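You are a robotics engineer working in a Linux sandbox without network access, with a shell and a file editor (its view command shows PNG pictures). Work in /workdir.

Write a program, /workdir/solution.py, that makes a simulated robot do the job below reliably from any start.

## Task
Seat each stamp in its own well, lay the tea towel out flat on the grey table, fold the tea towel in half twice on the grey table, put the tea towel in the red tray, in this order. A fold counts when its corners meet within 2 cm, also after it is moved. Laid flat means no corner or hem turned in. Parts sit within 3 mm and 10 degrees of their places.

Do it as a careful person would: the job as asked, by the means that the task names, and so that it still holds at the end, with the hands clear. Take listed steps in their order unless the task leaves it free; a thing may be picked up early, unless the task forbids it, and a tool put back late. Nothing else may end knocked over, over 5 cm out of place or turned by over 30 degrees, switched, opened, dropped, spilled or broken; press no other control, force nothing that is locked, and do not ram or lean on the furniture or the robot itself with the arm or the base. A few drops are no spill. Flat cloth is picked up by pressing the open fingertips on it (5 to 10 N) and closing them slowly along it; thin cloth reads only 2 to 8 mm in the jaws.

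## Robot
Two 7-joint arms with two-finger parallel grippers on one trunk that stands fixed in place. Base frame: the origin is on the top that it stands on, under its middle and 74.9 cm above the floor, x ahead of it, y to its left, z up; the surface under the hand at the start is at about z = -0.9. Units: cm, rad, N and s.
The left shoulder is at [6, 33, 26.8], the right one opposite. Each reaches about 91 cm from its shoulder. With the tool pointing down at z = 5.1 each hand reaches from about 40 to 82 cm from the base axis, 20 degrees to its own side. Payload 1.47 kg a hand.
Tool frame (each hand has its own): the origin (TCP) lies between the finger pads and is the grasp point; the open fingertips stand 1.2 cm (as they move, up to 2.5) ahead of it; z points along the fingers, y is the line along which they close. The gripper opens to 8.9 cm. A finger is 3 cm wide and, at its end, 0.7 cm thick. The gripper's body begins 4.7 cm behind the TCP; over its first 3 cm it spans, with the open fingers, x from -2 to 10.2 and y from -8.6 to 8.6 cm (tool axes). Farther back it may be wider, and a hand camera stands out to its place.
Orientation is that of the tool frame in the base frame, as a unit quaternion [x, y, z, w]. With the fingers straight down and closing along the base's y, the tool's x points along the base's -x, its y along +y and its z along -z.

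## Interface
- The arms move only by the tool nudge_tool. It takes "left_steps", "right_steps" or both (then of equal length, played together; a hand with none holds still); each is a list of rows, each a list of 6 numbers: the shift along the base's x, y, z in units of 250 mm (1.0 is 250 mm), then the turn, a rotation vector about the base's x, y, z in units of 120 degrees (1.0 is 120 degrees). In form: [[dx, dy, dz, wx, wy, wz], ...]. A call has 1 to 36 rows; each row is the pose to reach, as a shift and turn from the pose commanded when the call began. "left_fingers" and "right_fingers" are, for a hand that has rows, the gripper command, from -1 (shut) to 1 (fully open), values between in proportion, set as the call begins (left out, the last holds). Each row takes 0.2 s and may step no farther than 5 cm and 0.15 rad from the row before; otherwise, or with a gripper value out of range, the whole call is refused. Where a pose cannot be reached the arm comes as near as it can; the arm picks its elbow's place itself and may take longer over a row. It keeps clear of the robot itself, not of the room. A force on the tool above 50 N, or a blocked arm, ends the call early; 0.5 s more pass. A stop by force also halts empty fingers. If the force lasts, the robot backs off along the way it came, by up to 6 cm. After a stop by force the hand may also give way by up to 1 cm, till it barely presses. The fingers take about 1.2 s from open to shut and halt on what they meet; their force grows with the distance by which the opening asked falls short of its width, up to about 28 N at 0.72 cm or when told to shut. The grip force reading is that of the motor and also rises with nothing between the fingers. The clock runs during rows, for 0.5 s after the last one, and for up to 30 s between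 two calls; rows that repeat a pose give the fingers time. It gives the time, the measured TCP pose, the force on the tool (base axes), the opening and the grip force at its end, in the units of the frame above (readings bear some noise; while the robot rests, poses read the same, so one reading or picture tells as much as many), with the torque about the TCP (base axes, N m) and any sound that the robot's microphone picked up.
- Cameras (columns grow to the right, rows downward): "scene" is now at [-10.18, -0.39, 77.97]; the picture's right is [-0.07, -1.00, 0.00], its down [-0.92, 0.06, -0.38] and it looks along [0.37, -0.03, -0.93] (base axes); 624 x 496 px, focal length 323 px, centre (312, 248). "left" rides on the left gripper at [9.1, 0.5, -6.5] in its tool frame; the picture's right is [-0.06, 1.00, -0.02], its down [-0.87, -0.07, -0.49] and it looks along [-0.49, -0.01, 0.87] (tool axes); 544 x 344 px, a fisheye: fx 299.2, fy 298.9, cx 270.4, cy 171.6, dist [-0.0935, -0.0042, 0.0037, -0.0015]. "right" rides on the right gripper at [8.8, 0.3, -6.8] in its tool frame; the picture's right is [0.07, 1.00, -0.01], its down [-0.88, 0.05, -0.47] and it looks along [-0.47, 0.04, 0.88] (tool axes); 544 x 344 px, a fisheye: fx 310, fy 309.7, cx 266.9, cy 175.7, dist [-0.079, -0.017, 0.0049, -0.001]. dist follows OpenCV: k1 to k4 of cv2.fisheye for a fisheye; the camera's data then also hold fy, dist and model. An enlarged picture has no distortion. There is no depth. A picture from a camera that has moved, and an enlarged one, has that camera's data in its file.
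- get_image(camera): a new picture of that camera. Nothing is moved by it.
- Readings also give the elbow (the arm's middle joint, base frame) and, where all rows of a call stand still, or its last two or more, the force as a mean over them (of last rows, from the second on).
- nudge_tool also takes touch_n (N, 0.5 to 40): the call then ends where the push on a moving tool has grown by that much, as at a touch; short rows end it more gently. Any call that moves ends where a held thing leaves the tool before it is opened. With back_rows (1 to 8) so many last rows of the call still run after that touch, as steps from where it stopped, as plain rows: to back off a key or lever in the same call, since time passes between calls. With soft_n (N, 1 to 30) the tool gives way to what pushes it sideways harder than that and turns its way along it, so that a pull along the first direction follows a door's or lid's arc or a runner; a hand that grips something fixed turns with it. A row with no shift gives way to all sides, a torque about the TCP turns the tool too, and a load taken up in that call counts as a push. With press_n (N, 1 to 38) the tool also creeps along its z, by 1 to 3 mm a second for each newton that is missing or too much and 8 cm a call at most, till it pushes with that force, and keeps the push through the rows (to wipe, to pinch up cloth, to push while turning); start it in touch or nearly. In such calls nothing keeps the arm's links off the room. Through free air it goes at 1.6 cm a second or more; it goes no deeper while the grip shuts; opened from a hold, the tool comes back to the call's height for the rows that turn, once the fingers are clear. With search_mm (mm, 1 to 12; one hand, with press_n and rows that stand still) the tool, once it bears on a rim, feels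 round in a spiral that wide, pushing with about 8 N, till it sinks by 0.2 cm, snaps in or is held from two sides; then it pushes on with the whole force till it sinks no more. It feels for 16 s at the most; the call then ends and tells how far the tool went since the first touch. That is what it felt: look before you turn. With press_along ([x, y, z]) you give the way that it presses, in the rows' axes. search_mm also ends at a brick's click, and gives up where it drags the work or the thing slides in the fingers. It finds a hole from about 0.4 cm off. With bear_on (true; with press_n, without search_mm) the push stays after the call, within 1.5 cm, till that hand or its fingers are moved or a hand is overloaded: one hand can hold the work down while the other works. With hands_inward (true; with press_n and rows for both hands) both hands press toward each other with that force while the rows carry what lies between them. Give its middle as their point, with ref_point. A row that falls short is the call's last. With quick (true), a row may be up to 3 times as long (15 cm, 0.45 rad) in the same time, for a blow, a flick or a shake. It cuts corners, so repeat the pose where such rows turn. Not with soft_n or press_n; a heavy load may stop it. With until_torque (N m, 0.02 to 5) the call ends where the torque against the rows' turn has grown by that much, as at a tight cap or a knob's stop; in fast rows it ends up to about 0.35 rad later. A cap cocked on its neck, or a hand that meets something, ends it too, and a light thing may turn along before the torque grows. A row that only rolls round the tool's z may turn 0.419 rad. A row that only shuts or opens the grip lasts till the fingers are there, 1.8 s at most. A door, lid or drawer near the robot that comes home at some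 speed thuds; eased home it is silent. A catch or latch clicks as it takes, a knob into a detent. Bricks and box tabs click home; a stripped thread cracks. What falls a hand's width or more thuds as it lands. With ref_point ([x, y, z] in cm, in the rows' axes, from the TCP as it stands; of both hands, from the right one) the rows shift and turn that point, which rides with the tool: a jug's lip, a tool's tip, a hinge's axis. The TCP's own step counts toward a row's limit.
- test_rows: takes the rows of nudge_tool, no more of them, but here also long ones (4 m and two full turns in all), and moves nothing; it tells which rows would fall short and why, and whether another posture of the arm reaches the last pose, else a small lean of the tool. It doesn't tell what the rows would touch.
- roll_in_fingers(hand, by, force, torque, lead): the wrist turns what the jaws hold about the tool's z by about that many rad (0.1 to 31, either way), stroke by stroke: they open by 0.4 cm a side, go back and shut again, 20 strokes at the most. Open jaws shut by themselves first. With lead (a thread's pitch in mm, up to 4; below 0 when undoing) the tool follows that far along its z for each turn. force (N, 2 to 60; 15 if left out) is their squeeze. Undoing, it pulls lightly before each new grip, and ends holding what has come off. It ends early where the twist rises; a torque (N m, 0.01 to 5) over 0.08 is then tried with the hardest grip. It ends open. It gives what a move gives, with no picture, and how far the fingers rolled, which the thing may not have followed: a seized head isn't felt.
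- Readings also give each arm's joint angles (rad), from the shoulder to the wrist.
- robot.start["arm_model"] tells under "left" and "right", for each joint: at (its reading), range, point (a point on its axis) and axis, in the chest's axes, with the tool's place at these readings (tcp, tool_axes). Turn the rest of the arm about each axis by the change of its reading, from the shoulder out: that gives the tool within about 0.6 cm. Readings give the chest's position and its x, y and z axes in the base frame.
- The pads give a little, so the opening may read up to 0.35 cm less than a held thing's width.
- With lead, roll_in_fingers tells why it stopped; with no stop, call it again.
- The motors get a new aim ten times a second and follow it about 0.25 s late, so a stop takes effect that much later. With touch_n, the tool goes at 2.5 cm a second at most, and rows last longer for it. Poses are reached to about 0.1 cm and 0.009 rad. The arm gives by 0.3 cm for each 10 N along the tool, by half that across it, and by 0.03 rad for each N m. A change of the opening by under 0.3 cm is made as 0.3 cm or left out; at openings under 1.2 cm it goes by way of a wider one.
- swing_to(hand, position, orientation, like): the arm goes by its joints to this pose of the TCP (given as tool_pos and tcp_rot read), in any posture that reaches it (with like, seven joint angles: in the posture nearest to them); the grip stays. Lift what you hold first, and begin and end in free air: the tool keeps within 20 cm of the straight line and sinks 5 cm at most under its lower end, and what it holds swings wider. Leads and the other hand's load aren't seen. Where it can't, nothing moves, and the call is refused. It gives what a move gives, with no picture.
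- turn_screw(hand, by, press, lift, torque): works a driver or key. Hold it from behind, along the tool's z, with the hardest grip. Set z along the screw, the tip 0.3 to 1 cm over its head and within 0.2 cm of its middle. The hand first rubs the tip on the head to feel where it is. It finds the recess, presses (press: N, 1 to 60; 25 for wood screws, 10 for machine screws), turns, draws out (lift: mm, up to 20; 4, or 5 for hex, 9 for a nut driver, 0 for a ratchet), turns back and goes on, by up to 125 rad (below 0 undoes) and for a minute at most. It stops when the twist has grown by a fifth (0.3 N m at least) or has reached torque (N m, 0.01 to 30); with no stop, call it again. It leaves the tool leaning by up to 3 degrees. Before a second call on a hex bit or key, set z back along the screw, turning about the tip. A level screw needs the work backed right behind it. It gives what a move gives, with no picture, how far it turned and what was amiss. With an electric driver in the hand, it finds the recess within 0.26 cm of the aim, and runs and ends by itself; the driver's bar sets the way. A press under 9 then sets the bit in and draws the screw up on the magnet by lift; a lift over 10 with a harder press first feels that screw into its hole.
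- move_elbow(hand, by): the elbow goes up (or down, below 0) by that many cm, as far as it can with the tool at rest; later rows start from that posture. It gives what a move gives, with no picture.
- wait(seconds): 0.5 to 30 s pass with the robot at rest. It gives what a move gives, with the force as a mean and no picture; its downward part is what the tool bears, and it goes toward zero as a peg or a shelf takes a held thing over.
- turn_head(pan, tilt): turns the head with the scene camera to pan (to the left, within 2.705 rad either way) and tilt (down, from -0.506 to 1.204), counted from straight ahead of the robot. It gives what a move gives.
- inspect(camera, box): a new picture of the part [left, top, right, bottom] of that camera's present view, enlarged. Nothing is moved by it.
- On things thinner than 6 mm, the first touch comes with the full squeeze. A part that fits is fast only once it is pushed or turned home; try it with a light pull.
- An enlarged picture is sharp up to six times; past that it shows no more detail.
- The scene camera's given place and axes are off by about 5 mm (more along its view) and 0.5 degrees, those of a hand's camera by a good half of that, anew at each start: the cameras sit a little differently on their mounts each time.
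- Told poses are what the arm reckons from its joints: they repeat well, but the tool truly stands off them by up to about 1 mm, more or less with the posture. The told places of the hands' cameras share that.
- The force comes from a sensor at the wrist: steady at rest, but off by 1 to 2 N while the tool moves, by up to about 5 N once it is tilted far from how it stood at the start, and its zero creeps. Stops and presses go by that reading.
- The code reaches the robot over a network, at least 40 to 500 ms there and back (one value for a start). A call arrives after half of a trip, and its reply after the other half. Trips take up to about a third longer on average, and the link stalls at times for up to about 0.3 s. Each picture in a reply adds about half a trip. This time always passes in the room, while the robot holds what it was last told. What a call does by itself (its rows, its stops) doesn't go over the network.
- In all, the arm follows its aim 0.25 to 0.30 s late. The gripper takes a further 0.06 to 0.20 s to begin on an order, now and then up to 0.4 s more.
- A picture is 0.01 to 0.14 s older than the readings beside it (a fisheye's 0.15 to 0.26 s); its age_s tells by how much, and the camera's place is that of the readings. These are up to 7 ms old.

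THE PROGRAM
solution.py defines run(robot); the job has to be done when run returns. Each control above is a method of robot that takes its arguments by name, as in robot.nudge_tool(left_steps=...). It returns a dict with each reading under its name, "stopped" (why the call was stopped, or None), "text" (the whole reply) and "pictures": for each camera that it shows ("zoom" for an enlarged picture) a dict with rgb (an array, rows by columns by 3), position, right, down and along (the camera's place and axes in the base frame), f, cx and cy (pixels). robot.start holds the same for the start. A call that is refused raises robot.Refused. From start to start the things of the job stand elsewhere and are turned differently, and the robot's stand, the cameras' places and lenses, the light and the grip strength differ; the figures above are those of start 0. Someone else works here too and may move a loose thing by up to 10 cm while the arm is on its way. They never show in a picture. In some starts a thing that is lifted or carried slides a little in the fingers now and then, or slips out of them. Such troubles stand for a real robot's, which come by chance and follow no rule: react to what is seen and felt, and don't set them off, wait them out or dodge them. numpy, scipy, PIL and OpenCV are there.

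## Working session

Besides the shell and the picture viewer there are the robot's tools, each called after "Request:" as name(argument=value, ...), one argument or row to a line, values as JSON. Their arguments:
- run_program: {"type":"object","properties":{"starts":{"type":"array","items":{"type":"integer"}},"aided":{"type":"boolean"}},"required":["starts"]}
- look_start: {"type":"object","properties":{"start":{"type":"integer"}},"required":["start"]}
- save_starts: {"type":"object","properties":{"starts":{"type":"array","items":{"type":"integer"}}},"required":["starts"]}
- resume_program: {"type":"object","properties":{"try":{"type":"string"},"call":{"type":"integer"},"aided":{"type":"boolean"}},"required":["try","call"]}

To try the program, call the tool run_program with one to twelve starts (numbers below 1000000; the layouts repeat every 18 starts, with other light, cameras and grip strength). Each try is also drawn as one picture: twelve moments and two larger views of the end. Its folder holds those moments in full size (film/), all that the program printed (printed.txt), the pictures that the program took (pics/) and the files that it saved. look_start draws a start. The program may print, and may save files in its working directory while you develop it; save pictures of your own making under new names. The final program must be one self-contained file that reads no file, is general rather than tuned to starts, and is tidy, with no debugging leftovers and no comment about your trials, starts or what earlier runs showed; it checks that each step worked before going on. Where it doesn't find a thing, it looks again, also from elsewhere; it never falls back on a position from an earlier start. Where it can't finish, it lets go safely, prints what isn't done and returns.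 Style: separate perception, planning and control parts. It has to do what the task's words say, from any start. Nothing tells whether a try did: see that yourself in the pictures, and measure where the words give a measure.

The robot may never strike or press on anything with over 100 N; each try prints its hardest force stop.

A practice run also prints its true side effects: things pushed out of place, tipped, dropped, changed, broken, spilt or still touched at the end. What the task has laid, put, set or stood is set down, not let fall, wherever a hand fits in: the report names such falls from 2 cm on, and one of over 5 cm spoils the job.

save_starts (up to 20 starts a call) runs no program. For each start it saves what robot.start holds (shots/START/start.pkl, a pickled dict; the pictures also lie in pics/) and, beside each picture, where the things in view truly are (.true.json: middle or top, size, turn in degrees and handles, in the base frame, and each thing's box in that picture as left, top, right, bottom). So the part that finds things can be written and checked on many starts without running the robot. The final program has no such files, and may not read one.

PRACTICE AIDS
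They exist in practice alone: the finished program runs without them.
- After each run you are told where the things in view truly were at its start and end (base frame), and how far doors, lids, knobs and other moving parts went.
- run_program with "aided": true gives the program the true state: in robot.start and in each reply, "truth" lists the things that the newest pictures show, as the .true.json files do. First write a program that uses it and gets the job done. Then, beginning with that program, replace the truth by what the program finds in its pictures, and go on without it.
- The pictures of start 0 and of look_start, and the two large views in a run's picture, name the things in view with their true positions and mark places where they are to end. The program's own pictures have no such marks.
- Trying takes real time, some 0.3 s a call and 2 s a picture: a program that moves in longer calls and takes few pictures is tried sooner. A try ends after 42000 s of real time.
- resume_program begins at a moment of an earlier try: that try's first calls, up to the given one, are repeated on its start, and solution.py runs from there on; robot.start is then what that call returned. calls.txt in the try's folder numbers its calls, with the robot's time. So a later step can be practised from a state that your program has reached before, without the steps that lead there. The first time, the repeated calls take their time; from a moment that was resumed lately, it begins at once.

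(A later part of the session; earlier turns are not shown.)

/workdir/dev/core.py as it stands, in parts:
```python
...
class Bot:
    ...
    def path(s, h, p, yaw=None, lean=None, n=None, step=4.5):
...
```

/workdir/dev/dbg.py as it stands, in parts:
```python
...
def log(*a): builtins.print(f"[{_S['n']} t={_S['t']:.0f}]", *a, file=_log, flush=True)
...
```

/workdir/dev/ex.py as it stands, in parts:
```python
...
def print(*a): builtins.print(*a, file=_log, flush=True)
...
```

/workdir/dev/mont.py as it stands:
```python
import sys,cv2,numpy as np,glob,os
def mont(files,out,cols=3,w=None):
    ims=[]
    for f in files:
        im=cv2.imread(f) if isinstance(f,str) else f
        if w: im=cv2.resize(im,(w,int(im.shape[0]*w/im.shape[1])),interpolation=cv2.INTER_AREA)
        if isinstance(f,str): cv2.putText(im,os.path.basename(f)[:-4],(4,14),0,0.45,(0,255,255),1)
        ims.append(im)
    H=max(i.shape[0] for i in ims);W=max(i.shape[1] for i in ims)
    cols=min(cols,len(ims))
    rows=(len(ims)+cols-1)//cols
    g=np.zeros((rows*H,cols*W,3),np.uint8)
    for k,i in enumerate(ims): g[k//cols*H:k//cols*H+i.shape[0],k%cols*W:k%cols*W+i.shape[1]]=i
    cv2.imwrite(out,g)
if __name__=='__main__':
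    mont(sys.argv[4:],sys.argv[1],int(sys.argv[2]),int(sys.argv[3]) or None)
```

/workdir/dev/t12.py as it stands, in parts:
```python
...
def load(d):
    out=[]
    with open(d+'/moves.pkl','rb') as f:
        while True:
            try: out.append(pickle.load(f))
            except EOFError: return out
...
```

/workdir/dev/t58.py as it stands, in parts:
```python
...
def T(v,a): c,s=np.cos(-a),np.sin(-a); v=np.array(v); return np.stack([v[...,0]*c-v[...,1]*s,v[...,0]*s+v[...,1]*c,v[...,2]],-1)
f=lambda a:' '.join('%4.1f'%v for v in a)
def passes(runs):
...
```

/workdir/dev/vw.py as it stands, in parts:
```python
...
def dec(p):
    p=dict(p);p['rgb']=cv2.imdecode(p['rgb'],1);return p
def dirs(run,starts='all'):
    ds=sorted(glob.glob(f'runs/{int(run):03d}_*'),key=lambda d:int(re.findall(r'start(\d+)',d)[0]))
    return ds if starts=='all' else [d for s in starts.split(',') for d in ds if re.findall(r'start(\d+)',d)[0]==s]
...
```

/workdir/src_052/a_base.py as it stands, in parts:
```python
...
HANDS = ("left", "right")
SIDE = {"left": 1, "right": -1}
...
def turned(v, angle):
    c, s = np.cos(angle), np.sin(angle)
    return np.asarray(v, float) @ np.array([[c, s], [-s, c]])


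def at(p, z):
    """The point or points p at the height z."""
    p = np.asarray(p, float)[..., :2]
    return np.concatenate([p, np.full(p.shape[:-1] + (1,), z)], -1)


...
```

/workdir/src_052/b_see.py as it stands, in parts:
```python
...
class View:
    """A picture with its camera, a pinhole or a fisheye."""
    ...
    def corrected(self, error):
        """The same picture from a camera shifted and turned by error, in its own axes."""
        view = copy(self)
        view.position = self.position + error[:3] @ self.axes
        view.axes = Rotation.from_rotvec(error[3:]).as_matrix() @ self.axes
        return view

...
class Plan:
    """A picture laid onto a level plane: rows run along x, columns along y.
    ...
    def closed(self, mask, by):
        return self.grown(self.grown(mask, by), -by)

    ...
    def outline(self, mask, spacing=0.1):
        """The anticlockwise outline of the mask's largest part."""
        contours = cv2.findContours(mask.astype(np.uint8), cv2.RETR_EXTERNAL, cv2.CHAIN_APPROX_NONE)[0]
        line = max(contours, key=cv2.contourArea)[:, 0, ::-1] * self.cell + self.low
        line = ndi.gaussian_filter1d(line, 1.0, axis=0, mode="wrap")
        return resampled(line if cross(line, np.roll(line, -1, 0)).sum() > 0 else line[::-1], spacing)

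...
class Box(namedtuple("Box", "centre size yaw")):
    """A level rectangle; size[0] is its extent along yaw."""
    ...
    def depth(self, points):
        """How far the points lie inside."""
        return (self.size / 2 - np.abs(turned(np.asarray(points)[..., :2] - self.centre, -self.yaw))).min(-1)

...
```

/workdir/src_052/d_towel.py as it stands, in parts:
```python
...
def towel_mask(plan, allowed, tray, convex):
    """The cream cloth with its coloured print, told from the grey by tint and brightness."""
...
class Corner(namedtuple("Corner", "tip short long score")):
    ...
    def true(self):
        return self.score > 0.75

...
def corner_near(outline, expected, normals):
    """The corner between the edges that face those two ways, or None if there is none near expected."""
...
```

```bash
cd /workdir && sed -n 1,135p src/b_see.py; sed -n 1,75p src/h_job.py
```

```text
# ======================================================================================
# Perception: cameras
# ======================================================================================

GLARE = 249


class View:
    """A picture with its camera, a pinhole or a fisheye."""

    def __init__(self, picture):
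        self.rgb = np.asarray(picture["rgb"])
        self.position = np.array(picture["position"], float)
        self.axes = np.array([picture["right"], picture["down"], picture["along"]], float)
        self.focal = np.array([picture["f"], picture.get("fy", picture["f"])], float)
        self.centre = np.array([picture["cx"], picture["cy"]], float)
        self.dist = picture["dist"] if picture.get("model") == "fisheye" else None

    def corrected(self, error):
        """The same picture from a camera shifted and turned by error, in its own axes."""
        view = copy(self)
        view.position = self.position + error[:3] @ self.axes
        view.axes = Rotation.from_rotvec(error[3:]).as_matrix() @ self.axes
        return view

    def project(self, points):
        q = (np.asarray(points, float) - self.position) @ self.axes.T
        if self.dist is None:
            return q[..., :2] / np.maximum(q[..., 2:], 1e-3) * self.focal + self.centre
        angle = np.arctan2(norm(q[..., :2]), q[..., 2])
        bent = angle * (1 + sum(k * np.minimum(angle, 1.2) ** (2 * i + 2) for i, k in enumerate(self.dist)))
        return unit(q[..., :2]) * bent[..., None] * self.focal + self.centre

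    def shows(self, points, margin=2):
        pixels = self.project(points)
        return ((pixels > margin) & (pixels < np.array(self.rgb.shape[1::-1]) - 1 - margin)).all(-1)

    def slide(self, points, z):
        """Where the lines of sight through the points meet the height z."""
        sight = np.asarray(points, float) - self.position
        return self.position + sight * (z - self.position[2]) / sight[..., 2:]


class Cameras:
    """Takes enlarged pictures of places given in the base frame."""

    def __init__(self, arms):
        self.arms = arms
        self.whole = {}
        self.errors = {}      # how each camera is off on its mount, once that is measured
        self.greys = {}       # the table's colour as each camera sees it
        for name in ("scene",) + HANDS:
            view = self.whole[name] = View(arms.call("get_image", camera=name)["pictures"][name])
            if name in HANDS:
                view.position = (view.position - arms.position(name)) @ arms.axes(name)
                view.axes = view.axes @ arms.axes(name)

    def look(self, name, centre, reach):
        """A picture of all within reach (one figure, or one each for x and y) of centre."""
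        self.arms.call("wait", seconds=0.5)       # pictures lag, so the arm must have settled
        points = centre + at(direction(np.linspace(0, 2 * np.pi, 17)) * reach, 0.0)
        if name in HANDS:
            points = (points - self.arms.position(name)) @ self.arms.axes(name)
        whole = self.whole[name]
        pixels, size = whole.project(points), np.array(whole.rgb.shape[1::-1])
        low = np.clip(pixels.min(0), 0, size - 40)
        high = np.clip(pixels.max(0), low + 40, size)
        box = [int(v) for v in (*low, *high)]
        view = View(self.arms.call("inspect", camera=name, box=box)["pictures"]["zoom"])
        return view.corrected(self.errors.get(name, np.zeros(6)))

    def plan(self, name, centre, reach, cell):
        """The same as a plan. Wide views renew the table's colour, close ones rely on it."""
        plan = Plan(self.look(name, centre, reach), centre, reach, cell, self.greys.get(name), cell > 0.06)
        self.greys.setdefault(name, plan.grey)
        return plan


class Plan:
    """A picture laid onto a level plane: rows run along x, columns along y.

    yellow and red are colour ratios counted from the table's grey, so that shade and the
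    camera's cast drop out. Where there is glare, a channel is at the top of its range and gives no tint.
    """

    def __init__(self, view, centre, reach, cell, grey=None, renew=True):
        self.view, self.cell, self.z = view, cell, centre[2]
        self.low, high = centre[:2] - reach, centre[:2] + reach
        ticks = [np.arange(self.low[i], high[i], cell) for i in (0, 1)]
        self.xy = np.stack(np.meshgrid(*ticks, indexing="ij"), -1)
        points = at(self.xy, self.z)
        pixels = view.project(points).astype(np.float32)
        smooth = cv2.GaussianBlur(view.rgb.astype(np.float32), (0, 0), 0.6)
        self.rgb = cv2.remap(smooth, pixels[..., 0], pixels[..., 1], cv2.INTER_LINEAR)
        self.light = self.rgb.max(-1)
        self.shown = view.shows(points)
        self.seen = self.shown & (self.light > 45)
        self.glare = self.light > GLARE
        log = np.log(self.rgb + 4.0)
        self.grey = self._commonest_grey(*chroma(log), grey) if renew or grey is None else grey
        log -= (self.grey[1] / 2, -self.grey[1] / 2, -self.grey[0])
        self.yellow, self.red = chroma(np.where(self.rgb > GLARE, log.max(-1, keepdims=True), log))

    def _commonest_grey(self, yellow, red, expected):
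        pale = self.seen & (np.abs(yellow) < 0.6) & (np.abs(red) < 0.45) & ~self.glare
        if expected is not None:
            pale &= (np.abs(yellow - expected[0]) < 0.022) & (np.abs(red - expected[1]) < 0.15)
        if pale.sum() < 200:
            return expected or (0.0, 0.0)
        counts, edges = np.histogram(yellow[pale], 240, (-0.6, 0.6))
        peak = edges[ndi.gaussian_filter1d(counts.astype(float), 1).argmax()] + 0.0025
        near = pale & (np.abs(yellow - peak) < 0.015)
        return np.median(yellow[near]), np.median(red[near])

    def sample(self, image, points):
        index = (np.asarray(points)[..., :2] - self.low) / self.cell
        values = ndi.map_coordinates(image.astype(np.float32), index.reshape(-1, 2).T, order=1)
        return values.reshape(index.shape[:-1])

    def grown(self, mask, by):
        """The mask widened by that many cm, or narrowed if below 0."""
        if by < 0:
            return ~self.grown(~mask, -by)
        away = cv2.distanceTransform((~mask).astype(np.uint8), cv2.DIST_L2, 5)
        return away <= max(1.0, by / self.cell)

    def opened(self, mask, by):
        return self.grown(self.grown(mask, -by), by)

    def closed(self, mask, by):
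        return self.grown(self.grown(mask, by), -by)

    def area(self, mask):
        return mask.sum() * self.cell ** 2

# ======================================================================================
# The job: getting to know the workplace
# ======================================================================================

TOUCH_GIVE = 0.1      # how far the arm gives at a light touch


class Bench:
    """The robot at its table, and what it has found out about both."""

    def __init__(self, robot):
        self.arms = Arms(robot)
        self.cameras = Cameras(self.arms)
        self.table = None     # its outline
        self.board = None     # the outline of the board under the stamp holder
        self.z = 0.0          # the table's height

    def over(self, p, height):
        return at(p, self.z + height)

    def park(self, hands=HANDS, aside=30):
        self.arms.move({hand: Pose(self.over((46, aside * SIDE[hand]), 24), 0.6 * SIDE[hand]) for hand in hands})

    def overview(self, camera="scene"):
        return self.cameras.plan(camera, self.over((38, 0), 0), np.array([34, 70]), 0.25)

    def get_to_know(self):
        for aside in (30, 45, 20):
            self.park(aside=aside)
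            plan = self.overview()
            bare = bare_table(plan)
            if plan.area(bare) > 1000:
                break
            self.cameras.greys.clear()
        else:
            raise Setback("the table is not in sight")
        self.table = find_table(plan)
        self.arms.wall = self.table.edge(-1)
        holder = find_holder(plan, (self.table.depth(plan.xy) > 9) & (plan.xy[..., 1] < 10))
        if holder:
            self.board = board_under(holder)
            bare &= self.board.depth(plan.xy) < 0
        spot = free_spot(plan, bare & (plan.xy[..., 0] > 18) & (norm(plan.xy - SHOULDER["right"]) > 22), (28, -14))
        for hand in HANDS:
            own = self.overview(hand)
            where = plan.grown(bare, -3) & own.seen & (own.light > 0.7 * np.median(own.light[bare & own.seen]))
            where &= own.light <= max(GLARE, np.percentile(own.light[where], 3))
            self.cameras.greys[hand] = tuple(np.median(chroma(np.log(own.rgb[where] + 4.0)), 1))
        self._feel_table("right", spot)

    def _feel_table(self, hand, spot):
        arms = self.arms
        arms.move({hand: [Pose(self.over(spot, height), azimuth(hand, spot)) for height in (14, TIP + 1.5)]}, opening=0)
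        if not arms.shift([hand], -4 * UP, step=0.2, touch_n=3):
            raise Setback("the table was not felt")
        self.z = (arms.position(hand) + TIP * arms.axes(hand)[:, 2])[2] + TOUCH_GIVE
        arms.go(hand, self.over(spot, 14), opening=FULL_OPENING)


# ======================================================================================
# The job: the stamps
# ======================================================================================

class Stamps:
    """Seats each stamp in its well, with the right hand."""

    HAND = "right"

    def __init__(self, bench):
        self.bench, self.arms, self.cameras = bench, bench.arms, bench.cameras
        self.holder = None    # its top face
        self.seated = {}      # the faces of the stamps that were seen to sit in their wells
        self.doubts = dict.fromkeys(SHAPES, 0)      # how often in a row a close look has not shown it upright

    def run(self):
```

```bash
cd /workdir && grep -n "errors" src/*.py; python3 - <<'E'
import re
s=open('src/h_job.py').read(); print(re.search(r'    def _measure_holder\(.*?(?=\n    def )',s,re.S).group(0))
s=open('src/c_stamps.py').read(); m=re.search(r'def (\w*calib\w*|camera_error\w*|mount\w*)\(.*?(?=\n\n\n)',s,re.S); print(m and m.group(0))
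E
grep -n "^def \|^class " src/c_stamps.py src/b_see.py; python3 dev/t21.py 52:1035:656,52:1035:658,52:1035:660,52:1021:322 4 400
```

```text
src/b_see.py:50:        self.errors = {}      # how each camera is off on its mount, once that is measured
src/b_see.py:70:        return view.corrected(self.errors.get(name, np.zeros(6)))
src/h_job.py:126:                self.cameras.errors[self.HAND] = error
    def _measure_holder(self):
        """See the wells from all sides; that tells where they are and how the camera sits."""
        for plan, on_table in self._wide_views():
            box = find_holder(plan, on_table)
            if not box:
                continue
            sightings = []
            for distance, yaw, lean in ((25, -1.7, (0, 0)), (22, 0, (0, 0.45)), (19, 0, (0, 0)), (32, 0, (-0.4, 0)),
                                        (22, 0, (0, -0.45)), (25, 1.7, (0, 0))):
                close = self._view(self.bench.over(box.centre, 2), distance, 0.35, 10.5, 0.04, yaw, lean)
                sightings.append((close.view, find_wells(close)))
            if sum(len(wells) > 1 for _, wells in sightings) < 4:
                continue
            error, places, misfit = calibrate(sightings)
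            if misfit < 2:
                self.cameras.errors[self.HAND] = error
                self.holder = holder_face(places, sightings, error)
                self.bench.board = board_under(box)
                return
        raise Setback("the stamp holder was not found")

def calibrate(sightings):
    """From wells seen in several views of one camera: its error on its mount, and where the wells are."""
    shapes = [shape for shape in SHAPES if sum(shape in wells for _, wells in sightings) > 1]
    marks = [(view, shapes.index(shape), view.project(well.centre))
             for view, wells in sightings for shape, well in wells.items() if shape in shapes]

    def residuals(v):
        places = v[6:].reshape(-1, 3)
        misses = [(view.corrected(v[:6]).project(places[i]) - pixel) / view.focal / 0.0015 for view, i, pixel in marks]
        return np.r_[np.ravel(misses), v[:3] / 0.25, v[3:6] / 0.005]

    start = [np.mean([wells[shape].centre for _, wells in sightings if shape in wells], 0) for shape in shapes]
    fit = least_squares(residuals, np.r_[np.zeros(6), np.ravel(start)])
    return fit.x[:6], dict(zip(shapes, fit.x[6:].reshape(-1, 3))), np.sqrt(np.mean(fit.fun ** 2))
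src/c_stamps.py:5:class Shape:
src/c_stamps.py:21:def regular(radii):
src/c_stamps.py:46:class Face(namedtuple("Face", "centre yaw lean scale support")):
src/c_stamps.py:67:def match_face(shape, sighting, scale, play, reach):
src/c_stamps.py:80:def fit_face(shape, sightings, guess, play, height=0.001, lean=0.001, scale=0.001):
src/c_stamps.py:99:def find_holder(plan, allowed):
src/c_stamps.py:107:def board_under(holder):
src/c_stamps.py:112:def find_wells(plan, holder=None):
src/c_stamps.py:138:def colour_classes(plan):
src/c_stamps.py:145:def bare_wood(plan):
src/c_stamps.py:149:def clear_of_towel(plan, allowed):
src/c_stamps.py:156:def clear_of_stamps(plan, allowed, stamps):
src/c_stamps.py:160:def find_stamps(plan, allowed, scale, known):
src/c_stamps.py:180:def find_toppled(plan, allowed):
src/c_stamps.py:193:def find_rubber(plans, stamps):
src/c_stamps.py:209:def unlike_wood(plan, shape):
src/c_stamps.py:213:def sight_stamp(plan, shape):
src/c_stamps.py:229:def locate_stamp(shape, sightings, scale):
src/c_stamps.py:245:def sits_in_well(face, holder):
src/c_stamps.py:251:def calibrate(sightings):
src/c_stamps.py:267:def holder_face(places, sightings, error):
src/b_see.py:8:class View:
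src/b_see.py:44:class Cameras:
src/b_see.py:79:class Plan:
src/b_see.py:153:def chroma(log):
src/b_see.py:157:def resampled(loop, spacing):
src/b_see.py:164:def largest(mask, weight=None):
src/b_see.py:171:def hull(mask):
src/b_see.py:178:class Box(namedtuple("Box", "centre size yaw")):
src/b_see.py:219:def bare_table(plan):
src/b_see.py:224:def find_table(plan):
src/b_see.py:237:def with_edge_of(table, seen):
src/b_see.py:245:def tray_mask(plan):
src/b_see.py:250:def find_tray(plan):
src/b_see.py:260:def load_of(tray, plan):
```

View /workdir/out/m.png

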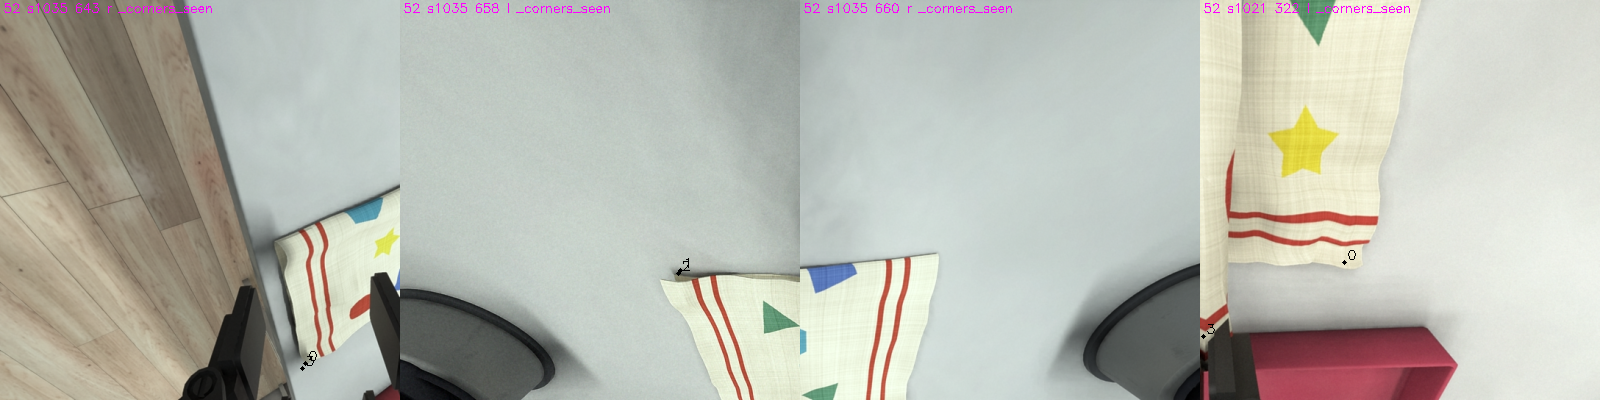

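```bash
cd /workdir && sed -n 1,22p src/f_plan.py; sed -n 75,113p src/h_job.py; sed -n 112,136p src/c_stamps.py; sed -n 265,276p src/c_stamps.py; python3 - <<'E'
import json,glob,numpy as np
H=[]
for p in glob.glob('shots/*/pics/000_scene.true.json'):
    d=json.load(open(p)); d=d if isinstance(d,list) else d.get('things',d)
    H+=[t['middle'] for t in d if t['name']=='wooden stamp holder']
print(np.min(H,0),np.max(H,0))
E
sed -n 1,40p dev/fake.py | cut -c1-170
```

```text
# ======================================================================================
# Planning
# ======================================================================================

CAMERA = np.array([9.0, 0.0, -6.7])       # about where a hand's camera sits in its tool frame
GRASP_HEIGHT = TIP + 0.55                 # of the TCP over a stamp's face


def viewpoint(hand, target, distance, slant, yaw=0.0, lean=(0.0, 0.0)):
    """The pose from which the hand's camera sees the target, slant rad off the fingers' direction."""
    sight = CAMERA + distance * np.array([-np.sin(slant), 0.0, np.cos(slant)])
    position = target - tool_axes(yaw, lean) @ sight
    for _ in range(6):
        position = (position + target - tool_axes(yaw, lean + reach_lean(hand, position)) @ sight) / 2
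    return Pose(position, yaw, lean)


def free_spot(plan, free, near, enough=6.0):
    """A point with free table all around it, close to near."""
    room = ndi.distance_transform_edt(np.pad(free, 1))[1:-1, 1:-1] * plan.cell
    room = np.minimum(room, enough) - 0.1 * norm(plan.xy - near)
    return plan.xy[np.unravel_index(room.argmax(), room.shape)]
    def run(self):
        if self.holder is None:
            self._measure_holder()
        tries, placed = dict.fromkeys(SHAPES, 0), {}
        while True:
            stamps, toppled, spare = self._survey({**placed, **self.seated})
            wells = self._inspect_holder(stamps)
            stamps.update(self.seated)
            waiting = [shape for shape in SHAPES if shape not in self.seated and tries[shape] < 7]
            if not waiting:
                break
            shape = min(waiting, key=lambda one: (tries[one], *awkwardness(one, stamps, wells, self.holder)))
            tries[shape], placed = tries[shape] + 1, {}
            with suppress(Setback):
                if shape in stamps:
                    knobs = knobs_around(shape, stamps) + ([toppled.knob] if toppled else [])
                    placed[shape] = self._place(shape, stamps[shape], wells.get(shape), spare, knobs, tries[shape])
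                else:
                    self.doubts[shape] = 0
                    self._stand_up(self._find_toppled(toppled, stamps, tries[shape]), spare)
            self._let_go()
        if len(self.seated) < len(SHAPES):
            raise Setback("not seated: " + ", ".join(shape.name for shape in SHAPES if shape not in self.seated))

    def _view(self, target, distance, slant, reach, cell, yaw=0.0, lean=(0.0, 0.0), opening=FULL_OPENING):
        self.arms.move({self.HAND: viewpoint(self.HAND, target, distance, slant, yaw, lean)}, opening=opening)
        return self.cameras.plan(self.HAND, target, reach, cell)

    def _wide_views(self):
        """Plans of the board and then of the table around it, with the cells that lie on the table."""
        targets = [(38, -35), (48, -52), (31, -54), (31, -35), (32, -12), (42, 6), (48, -15)]
        for target in ([self.bench.board.point(0.35, 0)] if self.bench.board else []) + targets:
            with suppress(Setback):
                plan = self._view(self.bench.over(target, 2), 36, 0.36, 23, 0.1)
                yield plan, self.bench.table.depth(plan.xy) > -1

    def _measure_holder(self):
        """See the wells from all sides; that tells where they are and how the camera sits."""
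        for plan, on_table in self._wide_views():
def find_wells(plan, holder=None):
    """The empty wells that are in full view, by shape: in the holder's top if that is known, else level."""
    warm = plan.shown & (plan.yellow + plan.red > 0.2)
    top = ndi.maximum_filter(plan.blurred(plan.light * warm, 0.3), int(4.5 / plan.cell))
    wood = plan.grown(warm & (plan.light > 0.6 * top), -0.1)
    level = plan.blurred(plan.light * wood, 0.5) / (plan.blurred(wood, 0.5) + 1e-9)
    dark = plan.shown & (warm | ~plan.seen) & ((plan.light < 0.74 * level) | ~plan.grown(wood, 0.5))
    wells = {}
    for part in plan.parts(plan.opened(dark, 0.06), 5, 15):
        sighting = Sighting(plan.view.position, at(plan.outline(part, 0.05), plan.z))
        fits = []
        for shape in SHAPES:
            scale = np.sqrt(plan.area(part) / shape.area)
            if 0.85 < scale < 1.15:
                guess = match_face(shape, sighting, scale, plan.cell / 2, 0.2)
                fits.append((np.abs(guess.misses(shape, sighting, plan.cell / 2)).mean(), shape, guess))
        if fits:
            _, shape, guess = min(fits, key=lambda fit: fit[0])
            if holder:
                guess = guess._replace(centre=holder.meet(sighting.camera, guess.centre), lean=holder.lean)
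            well = fit_face(shape, [sighting], guess, plan.cell / 2, scale=0.1)
            if well.support > 0.7 and np.abs(well.misses(shape, sighting, plan.cell / 2)).mean() < 0.05:
                wells[shape] = well
    return wells



def holder_face(places, sightings, error):
    """The holder's top, through the mouths of its wells."""
    points = np.array(list(places.values()))
    spread = points - points.mean(0)
    slope = np.linalg.solve(spread[:, :2].T @ spread[:, :2] + np.eye(2), spread[:, :2].T @ spread[:, 2])
    scales = [well.scale * (view.corrected(error).position - places[shape])[2] / (view.position - well.centre)[2]
              for view, wells in sightings for shape, well in wells.items() if shape in places]
    return Face(points.mean(0), 0.0, slope, np.median(scales), 1.0)


"""kinematic stand-in for the robot, started from a logged moment"""
import sys; sys.path.insert(0,'dev')
from lib import *
import vw
MODEL=eval(re.search(r'r\["arm_model"\] = (\{.*\})',open('dev/dbg.py').read()).group(1))
def moves(d):
    M=[]
    with open(d+'/moves.pkl','rb') as f:
        while True:
            try: M.append(pickle.load(f))
            except EOFError: return M
class Fake:
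    class Refused(Exception): pass
    def __init__(s,readings):
        s.start=dict(readings,arm_model=MODEL,stopped=None); s.start['chest position']=[0,0,26.8]; s.r=dict(s.start); s.L={h:Linkage(MODEL[h],[0,0,26.8]) for h in HANDS};
    def put(s,h,q,e,p,m): s.r=dict(s.r,**{h+'_joint angles':q,h+'_elbow':e,h+'_tool_pos':p,h+'_tcp_rot':Rotation.from_matrix(m).as_quat()})
    def nudge_tool(s,**k):
        for h in HANDS:
            if h+'_steps' in k:
                p,m=np.array(s.r[h+'_tool_pos']),Rotation.from_quat(s.r[h+'_tcp_rot']).as_matrix()
                rows=[(p+25*np.array(r[:3]),Rotation.from_rotvec(np.radians(120)*np.array(r[3:])).as_matrix()@m) for r in k[h+'_steps']]
                Q,E=s.L[h].follow(np.array(s.r[h+'_joint angles']),rows); s.put(h,Q[-1],E[-1],*rows[-1])
                s.trace+=[(h,q,e,r[0],norm(s.L[h]._pose(q)[0]-r[0])) for q,e,r in zip(Q,E,rows)]
                if h+'_fingers' in k: s.r[h+'_grip_width']=max(0.25,(k[h+'_fingers']+1)*4.45)
                s.r[h+'_wrist_force']=[0,0,k.get('press_n',0)]
        return s.r
    def swing_to(s,hand,position,orientation,like):
        s.put(hand,np.array(like),s.L[hand]._pose(np.array(like))[3],position,Rotation.from_quat(orientation).as_matrix()); return s.r
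    def report(s,wall):
        out=[]
        for h in HANDS:
            T=[t for t in s.trace if t[0]==h]
            if T:
                Q=np.array([t[1] for t in T]); out.append(f"{h[0]} wall {wall.distance(np.array([t[2] for t in T])).min():.1f} q4 {Q[:,3].min():.2f}..{Q[:,3].max():.2f} q
        s.trace=[]; return ' | '.join(out)
def bench_at(run,start,n):
    d=vw.dirs(run,str(start))[0]; t,bo,z,errors,greys=pickle.load(open(d+'/state.pkl','rb'))
    b=Bench.__new__(Bench); b.arms=Arms(Fake([m for m in moves(d) if m['n']<=n][-1]['after'])); b.cameras=None; b.table,b.board,b.z=Box(*t),Box(*bo),z; b.arms.wall=b.tabl
    b.arms.gripping={h for h in HANDS if b.arms.opening(h)<1.2}
    return bTraceback (most recent call last):
  File "<stdin>", line 5, in <module>
KeyError: 'middle'
```

```bash
cd /workdir && cat > dev/t62.py <<'E'
"""fold 1: bottom and top corners relative to the fingertips at landing"""
import sys; sys.path.insert(0,'dev')
from t58 import *
print('id | per hand: lip, x bottom, x top | y bottom, y top placed, y top laid, z top')
R=[]
for S in passes(sys.argv[1:]):
    if ('laid',1) not in S: continue
    F=S['FLAT']; o=np.argsort(F[:,0]); out=''
    for k in(0,1):
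        b,t=(p[np.argsort(-F[p,1])][k] for p in(o[:2],o[2:])); tip=np.array(S['FEET',1][k][1]); P,L=(T(S[a,1]-tip,S['yaw']) for a in('placed','laid'))
        r=[P[t,2],L[b,0],L[t,0],L[b,1],P[t,1],L[t,1],S['laid',1][t,2]-S['z']]; R.append(r); out+=' || '+f(r[:3])+' | '+f(r[3:])
    print(S['id'],out)
R=np.array(R); print('mean',f(R[::2].mean(0)),'|',f(R[1::2].mean(0)))
E
python3 dev/t62.py 041 052
```

```text
id | per hand: lip, x bottom, x top | y bottom, y top placed, y top laid, z top
041:  25  ||  1.8 -3.6 -2.6 |  1.0  0.9  0.6  0.4 ||  2.4 -2.9 -2.6 | -1.2 -0.4 -0.0  0.3
041:  29  ||  2.1 -3.4 -2.8 |  1.5  0.0  0.4  0.2 ||  2.0 -2.5 -2.7 | -1.0 -0.7 -0.4  0.0
041:  41  || -0.0 -3.6 -3.0 |  0.9  0.6  0.6  1.6 ||  2.3 -2.3 -2.9 | -0.5 -0.6 -0.2  0.1
041:  47  ||  1.9 -2.8 -3.0 |  1.2 -0.4  0.3  0.2 ||  1.9 -2.6 -2.6 | -0.9 -0.5 -0.1  0.3
041:  64  ||  1.9 -2.4 -2.7 |  0.4  0.3  0.0  0.3 ||  2.6 -2.6 -2.6 | -1.0 -0.1 -0.2  0.2
041:  65  ||  2.2 -3.3 -2.1 |  1.0  1.2  0.9  0.3 ||  2.0 -2.7 -2.6 | -0.4 -0.8 -0.4  1.6
041:  66  ||  2.2 -3.2 -2.6 |  1.3  0.9  1.1  0.3 ||  2.0 -2.8 -2.5 | -1.3 -0.9 -0.7  1.1
041:  67  ||  2.3 -2.7 -2.6 |  1.3  0.6  0.7  0.4 ||  1.8 -2.8 -2.6 | -1.1 -1.2 -1.1  0.3
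041:  69  ||  2.0 -2.9 -2.8 |  0.7  0.7  0.5  0.3 ||  2.1 -3.0 -2.9 | -0.8 -1.0 -0.7  0.6
041:  70  ||  1.9 -2.8 -2.6 |  0.7  0.7  0.5  0.8 ||  2.0 -2.7 -2.6 | -0.9 -0.5 -0.2  0.3
041:  71  ||  1.8 -2.9 -2.7 |  0.9  0.5  0.3  0.3 ||  2.1 -2.6 -2.4 | -0.9 -0.8 -0.6  0.2
052:1002  ||  2.1 -2.4 -2.7 |  1.7  1.2  0.9  0.5 ||  1.8 -2.4 -2.3 | -1.6 -0.6 -0.4  0.3
052:1010  ||  1.8 -3.0 -2.7 |  1.0  1.2  0.8  0.7 ||  1.7 -3.4 -2.7 | -1.1 -0.7 -0.4  0.2
052:1010  ||  1.5 -2.6 -2.3 |  0.5  1.6  1.0  1.4 ||  1.6 -2.8 -2.6 | -1.1 -0.5 -0.4  0.2
052:1011  ||  1.9 -3.5 -2.1 |  1.3  1.4  0.9  2.1 ||  1.7 -2.5 -2.6 | -1.2 -1.0 -0.9  1.2
052:1011  ||  1.8 -2.8 -2.7 | -0.4  0.6  0.6  0.5 ||  2.3 -3.8 -2.9 |  0.4 -0.7 -0.2  0.1
052:1012  ||  1.9 -3.9 -2.8 |  0.9  1.3  1.0  0.4 ||  2.0 -2.7 -2.8 | -1.2 -0.5 -0.2  0.2
052:1012  ||  1.8 -2.3 -2.7 |  1.4  1.2  0.7  0.2 ||  1.9 -2.7 -2.8 | -0.8 -1.3 -0.9  0.3
052:1014  ||  2.1 -2.4 -2.7 |  1.0  1.1  0.8  0.2 ||  2.8 -2.5 -2.6 | -1.2 -0.4 -0.3  0.2
052:1021  || -0.1 -3.0 -2.9 |  1.5  0.8  1.0  1.9 ||  1.9 -2.7 -2.6 | -0.9 -1.0 -0.5  0.3
052:1021  ||  2.0 -2.8 -2.9 |  0.7  0.6  0.2  0.7 ||  2.5 -3.0 -2.6 | -0.7 -0.5 -0.8  0.7
052:1035  ||  1.8 -3.9 -2.6 | -0.1  0.4  0.5  0.9 ||  2.1 -2.5 -2.6 | -0.4 -0.8 -0.4  0.5
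052:1035  ||  1.9 -3.3 -2.3 | -0.2  0.9  0.3  2.1 ||  2.0 -2.8 -2.6 | -0.0 -0.2  0.2  1.1
052:1049  ||  0.0 -3.6 -2.3 |  0.7  0.4  0.5  1.8 ||  2.0 -2.4 -2.6 | -0.6 -0.7 -0.4  0.2
052:1049  ||  1.9 -3.6 -1.8 | -0.0  0.5 -0.6  2.5 ||  2.4 -2.7 -2.7 | -0.2 -0.5 -0.4  0.8
052:1056  ||  1.9 -3.0 -2.6 |  1.8  1.2  1.1  0.8 ||  1.7 -2.7 -2.7 | -1.0 -0.7 -0.6  1.7
052:1056  ||  2.5 -3.0 -2.7 | -0.1  1.0  1.1  0.4 ||  2.0 -3.5 -2.6 | -0.7 -0.2  0.1  0.7
052:1059  ||  2.2 -3.9 -2.5 |  0.2  0.7  0.6  1.2 ||  1.9 -3.6 -4.6 |  0.5 -0.4  0.2  1.0
052:1096  ||  1.6 -3.3 -2.4 |  1.3  0.5  1.0  1.0 ||  1.9 -2.4 -2.7 | -0.8 -0.3 -0.0  1.0
mean  1.8 -3.1 -2.6  0.8  0.8  0.6  0.8 |  2.0 -2.8 -2.7 -0.8 -0.6 -0.4  0.5
```

```bash
cd /workdir && cat dev/t51.py | head -30; cat dev/lib.py | head -30
```

```text
"""mid-arc sightings: true - expected against seen - expected"""
import sys,re,numpy as np
sys.path.insert(0,'dev')
from vw import dirs
np.set_printoptions(precision=2,suppress=True,linewidth=200)
R={}
for run in sys.argv[1:]:
  for D in dirs(run):
    st=0
    for l in open(D+'/log.txt'):
        if '] FLAT' in l: st=1
        if '] FOLD1' in l: st=2
        if '] FOLD2' in l: st=3
        m=re.search(r'SEEN (-?1) (.*)',l)
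        if m:
            E=eval(m[2])
            if len(E)<2: continue
            for h,(d,T) in zip('lr',E):
                if T and d!=[0,0]: R.setdefault((st,int(m[1]),h),[]).append(np.r_[d,np.mean(T,0)+d])
for k in sorted(R):
    A=np.array(R[k]); out=''
    for a in (0,1):
        b=np.polyfit(A[:,a],A[:,2+a],1)
        out+=f" | {'xy'[a]} slope {b[0]:.2f} err(w=0,.5,1) "+' '.join('%.2f±%.2f'%((e:=A[:,2+a]-w*A[:,a]).mean(),e.std()) for w in (0,.5,1))
    print(k,len(A),out)
import sys,glob,pickle,re
sys.path.insert(0,'/workdir/dev')
from mont import mont
for _f in sorted(glob.glob('/workdir/src/*.py')): exec(compile(open(_f).read(),_f,'exec'))
np.set_printoptions(precision=2,suppress=True,linewidth=200)
S7=[0,1,2,3,4,6,7,9,11,13,14,15]
def d7(s):
    D=pickle.load(open(f'/workdir/runs/007_start{s}/data.pkl','rb')); T={}
    for t in D['truth']: T.setdefault(t['name'],t)
    return D['views'],T
NAMES=dict(star='yellow star stamp',triangle='green triangle stamp',round='red round stamp',square='blue square stamp',hexagon='teal hexagon stamp',heart='pink heart stamp')
```

```bash
cd /workdir && cat > dev/t63.py <<'E'
"""corner_near on the pictures taken at landing, against the truth"""
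import sys; sys.path.insert(0,'dev')
import t58, vw
from lib import *
ims=[]
for S in t58.passes(sys.argv[1:]):
    run,s=S['id'].replace(' ','').split(':'); D=vw.dirs(run,s)[0]; V=vw.load(D); t,bo,z,errors,greys=pickle.load(open(D+'/state.pkl','rb')); out=S['id']
    tray=[l for l in open(D+'/log.txt') if '] TRAY' in l][1]; c=np.array(tray.split('[')[2].split(']')[0].split(),float)
    for st in(1,2):
        if ('placed',st) not in S: continue
        low=np.argsort(S['scooped',st][:,0])[:2]; low=low[np.argsort(-S['scooped',st][low,1])]
        for k,h in enumerate(HANDS[:3-st]):
            p=[p for p in V if p['n']>S['n','FEET',st] and p['cam']==h][0]; C=S['placed',st][low[k] if st==1 else low[S['placed',st][low,0].argmin()],:2]
            plan=Plan(View(vw.dec(p)).corrected(errors.get(h,np.zeros(6))),at(C,z+0.2*st),9,0.06,greys[h],False)
            m=towel_mask(plan,Box(*bo).depth(plan.xy)<0,Box(c,np.array([29,23]),S['yaw']),False)
            r=corner_near(plan.outline(plan.closed(m,1.0)),C+(0.7,0),turned(np.diag((-1,SIDE[h])),S['yaw']))
            out+=f' | {st}{h[0]} '+(t58.f(C-r) if r is not None else 'none')
    print(out)
E
python3 dev/t63.py 041 052
```

```text
041:  25 | 1l -0.2 -0.1 | 1r -0.2 -0.1 | 2l  0.0 -0.1
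041:  29 | 1l  0.3  0.3 | 1r -0.2  0.2 | 2l -0.2 -0.9
041:  41 | 1l -0.1 -0.3 | 1r  0.1 -0.1 | 2l  0.1 -0.5
041:  47 | 1l  0.1  0.3 | 1r -0.1 -0.1 | 2l  0.1 -0.6
041:  64 | 1l  0.2 -0.6 | 1r -0.1 -0.1 | 2l -0.2 -0.1
041:  65 | 1l -0.3  0.1 | 1r -0.3 -0.0 | 2l  0.4 -0.5
041:  66 | 1l -0.3  0.4 | 1r -0.0 -0.2 | 2l -0.0 -0.5
041:  67 | 1l -0.1 -0.0 | 1r -0.2  0.1 | 2l  0.0  0.0
041:  69 | 1l  0.3 -0.5 | 1r -0.6 -0.3 | 2l  0.5  0.0
041:  70 | 1l  0.1 -0.2 | 1r -0.2 -0.2 | 2l -0.2 -0.3
041:  71 | 1l -0.1 -0.6 | 1r -0.0 -0.1 | 2l  0.3  0.0
052:1002 | 1l -0.2  0.7 | 1r -0.1 -0.7 | 2l -0.0 -0.6
052:1010 | 1l -0.3 -0.2 | 1r -0.3 -0.3
052:1010 | 1l -0.6  0.2 | 1r -0.1 -0.4 | 2l -0.0 -0.7
052:1011 | 1l -0.6  0.3 | 1r -0.1  0.0
052:1011 | 1l -0.5  0.5 | 1r -0.2  0.1 | 2l  0.4 -1.6
052:1012 | 1l -0.5 -0.1 | 1r -0.3 -0.1
052:1012 | 1l -0.1  0.8 | 1r -0.3 -0.4 | 2l  0.2 -0.5
052:1014 | 1l -0.0 -0.1 | 1r -0.1 -0.2 | 2l -0.2 -0.2
052:1021 | 1l  0.4 -0.3 | 1r -0.2  0.3 | 2l -0.0 -0.2
052:1021 | 1l  0.0 -0.0 | 1r  0.5  0.2 | 2l  0.1 -0.7
052:1035 | 1l -0.2 -0.7 | 1r -0.2  0.4 | 2l  0.3  0.0
052:1035 | 1l -0.2 -0.7 | 1r -0.1  0.0 | 2l  0.3 -0.1
052:1049 | 1l -0.1 -0.4 | 1r -0.1  0.5 | 2l -0.2 -0.2
052:1049 | 1l -0.4 -0.8 | 1r  0.1  0.7 | 2l -0.1  0.1
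052:1056 | 1l -0.2  0.4 | 1r  0.0  0.7 | 2l  0.4 -0.5
052:1056 | 1l -0.3  0.1 | 1r -0.1  0.3 | 2l -0.0 -0.3
052:1059 | 1l -0.1 -0.4 | 1r -0.3  0.5 | 2l  0.2 -0.1
052:1096 | 1l  0.1  0.0 | 1r -0.2 -0.0 | 2l -0.0 -0.5
```

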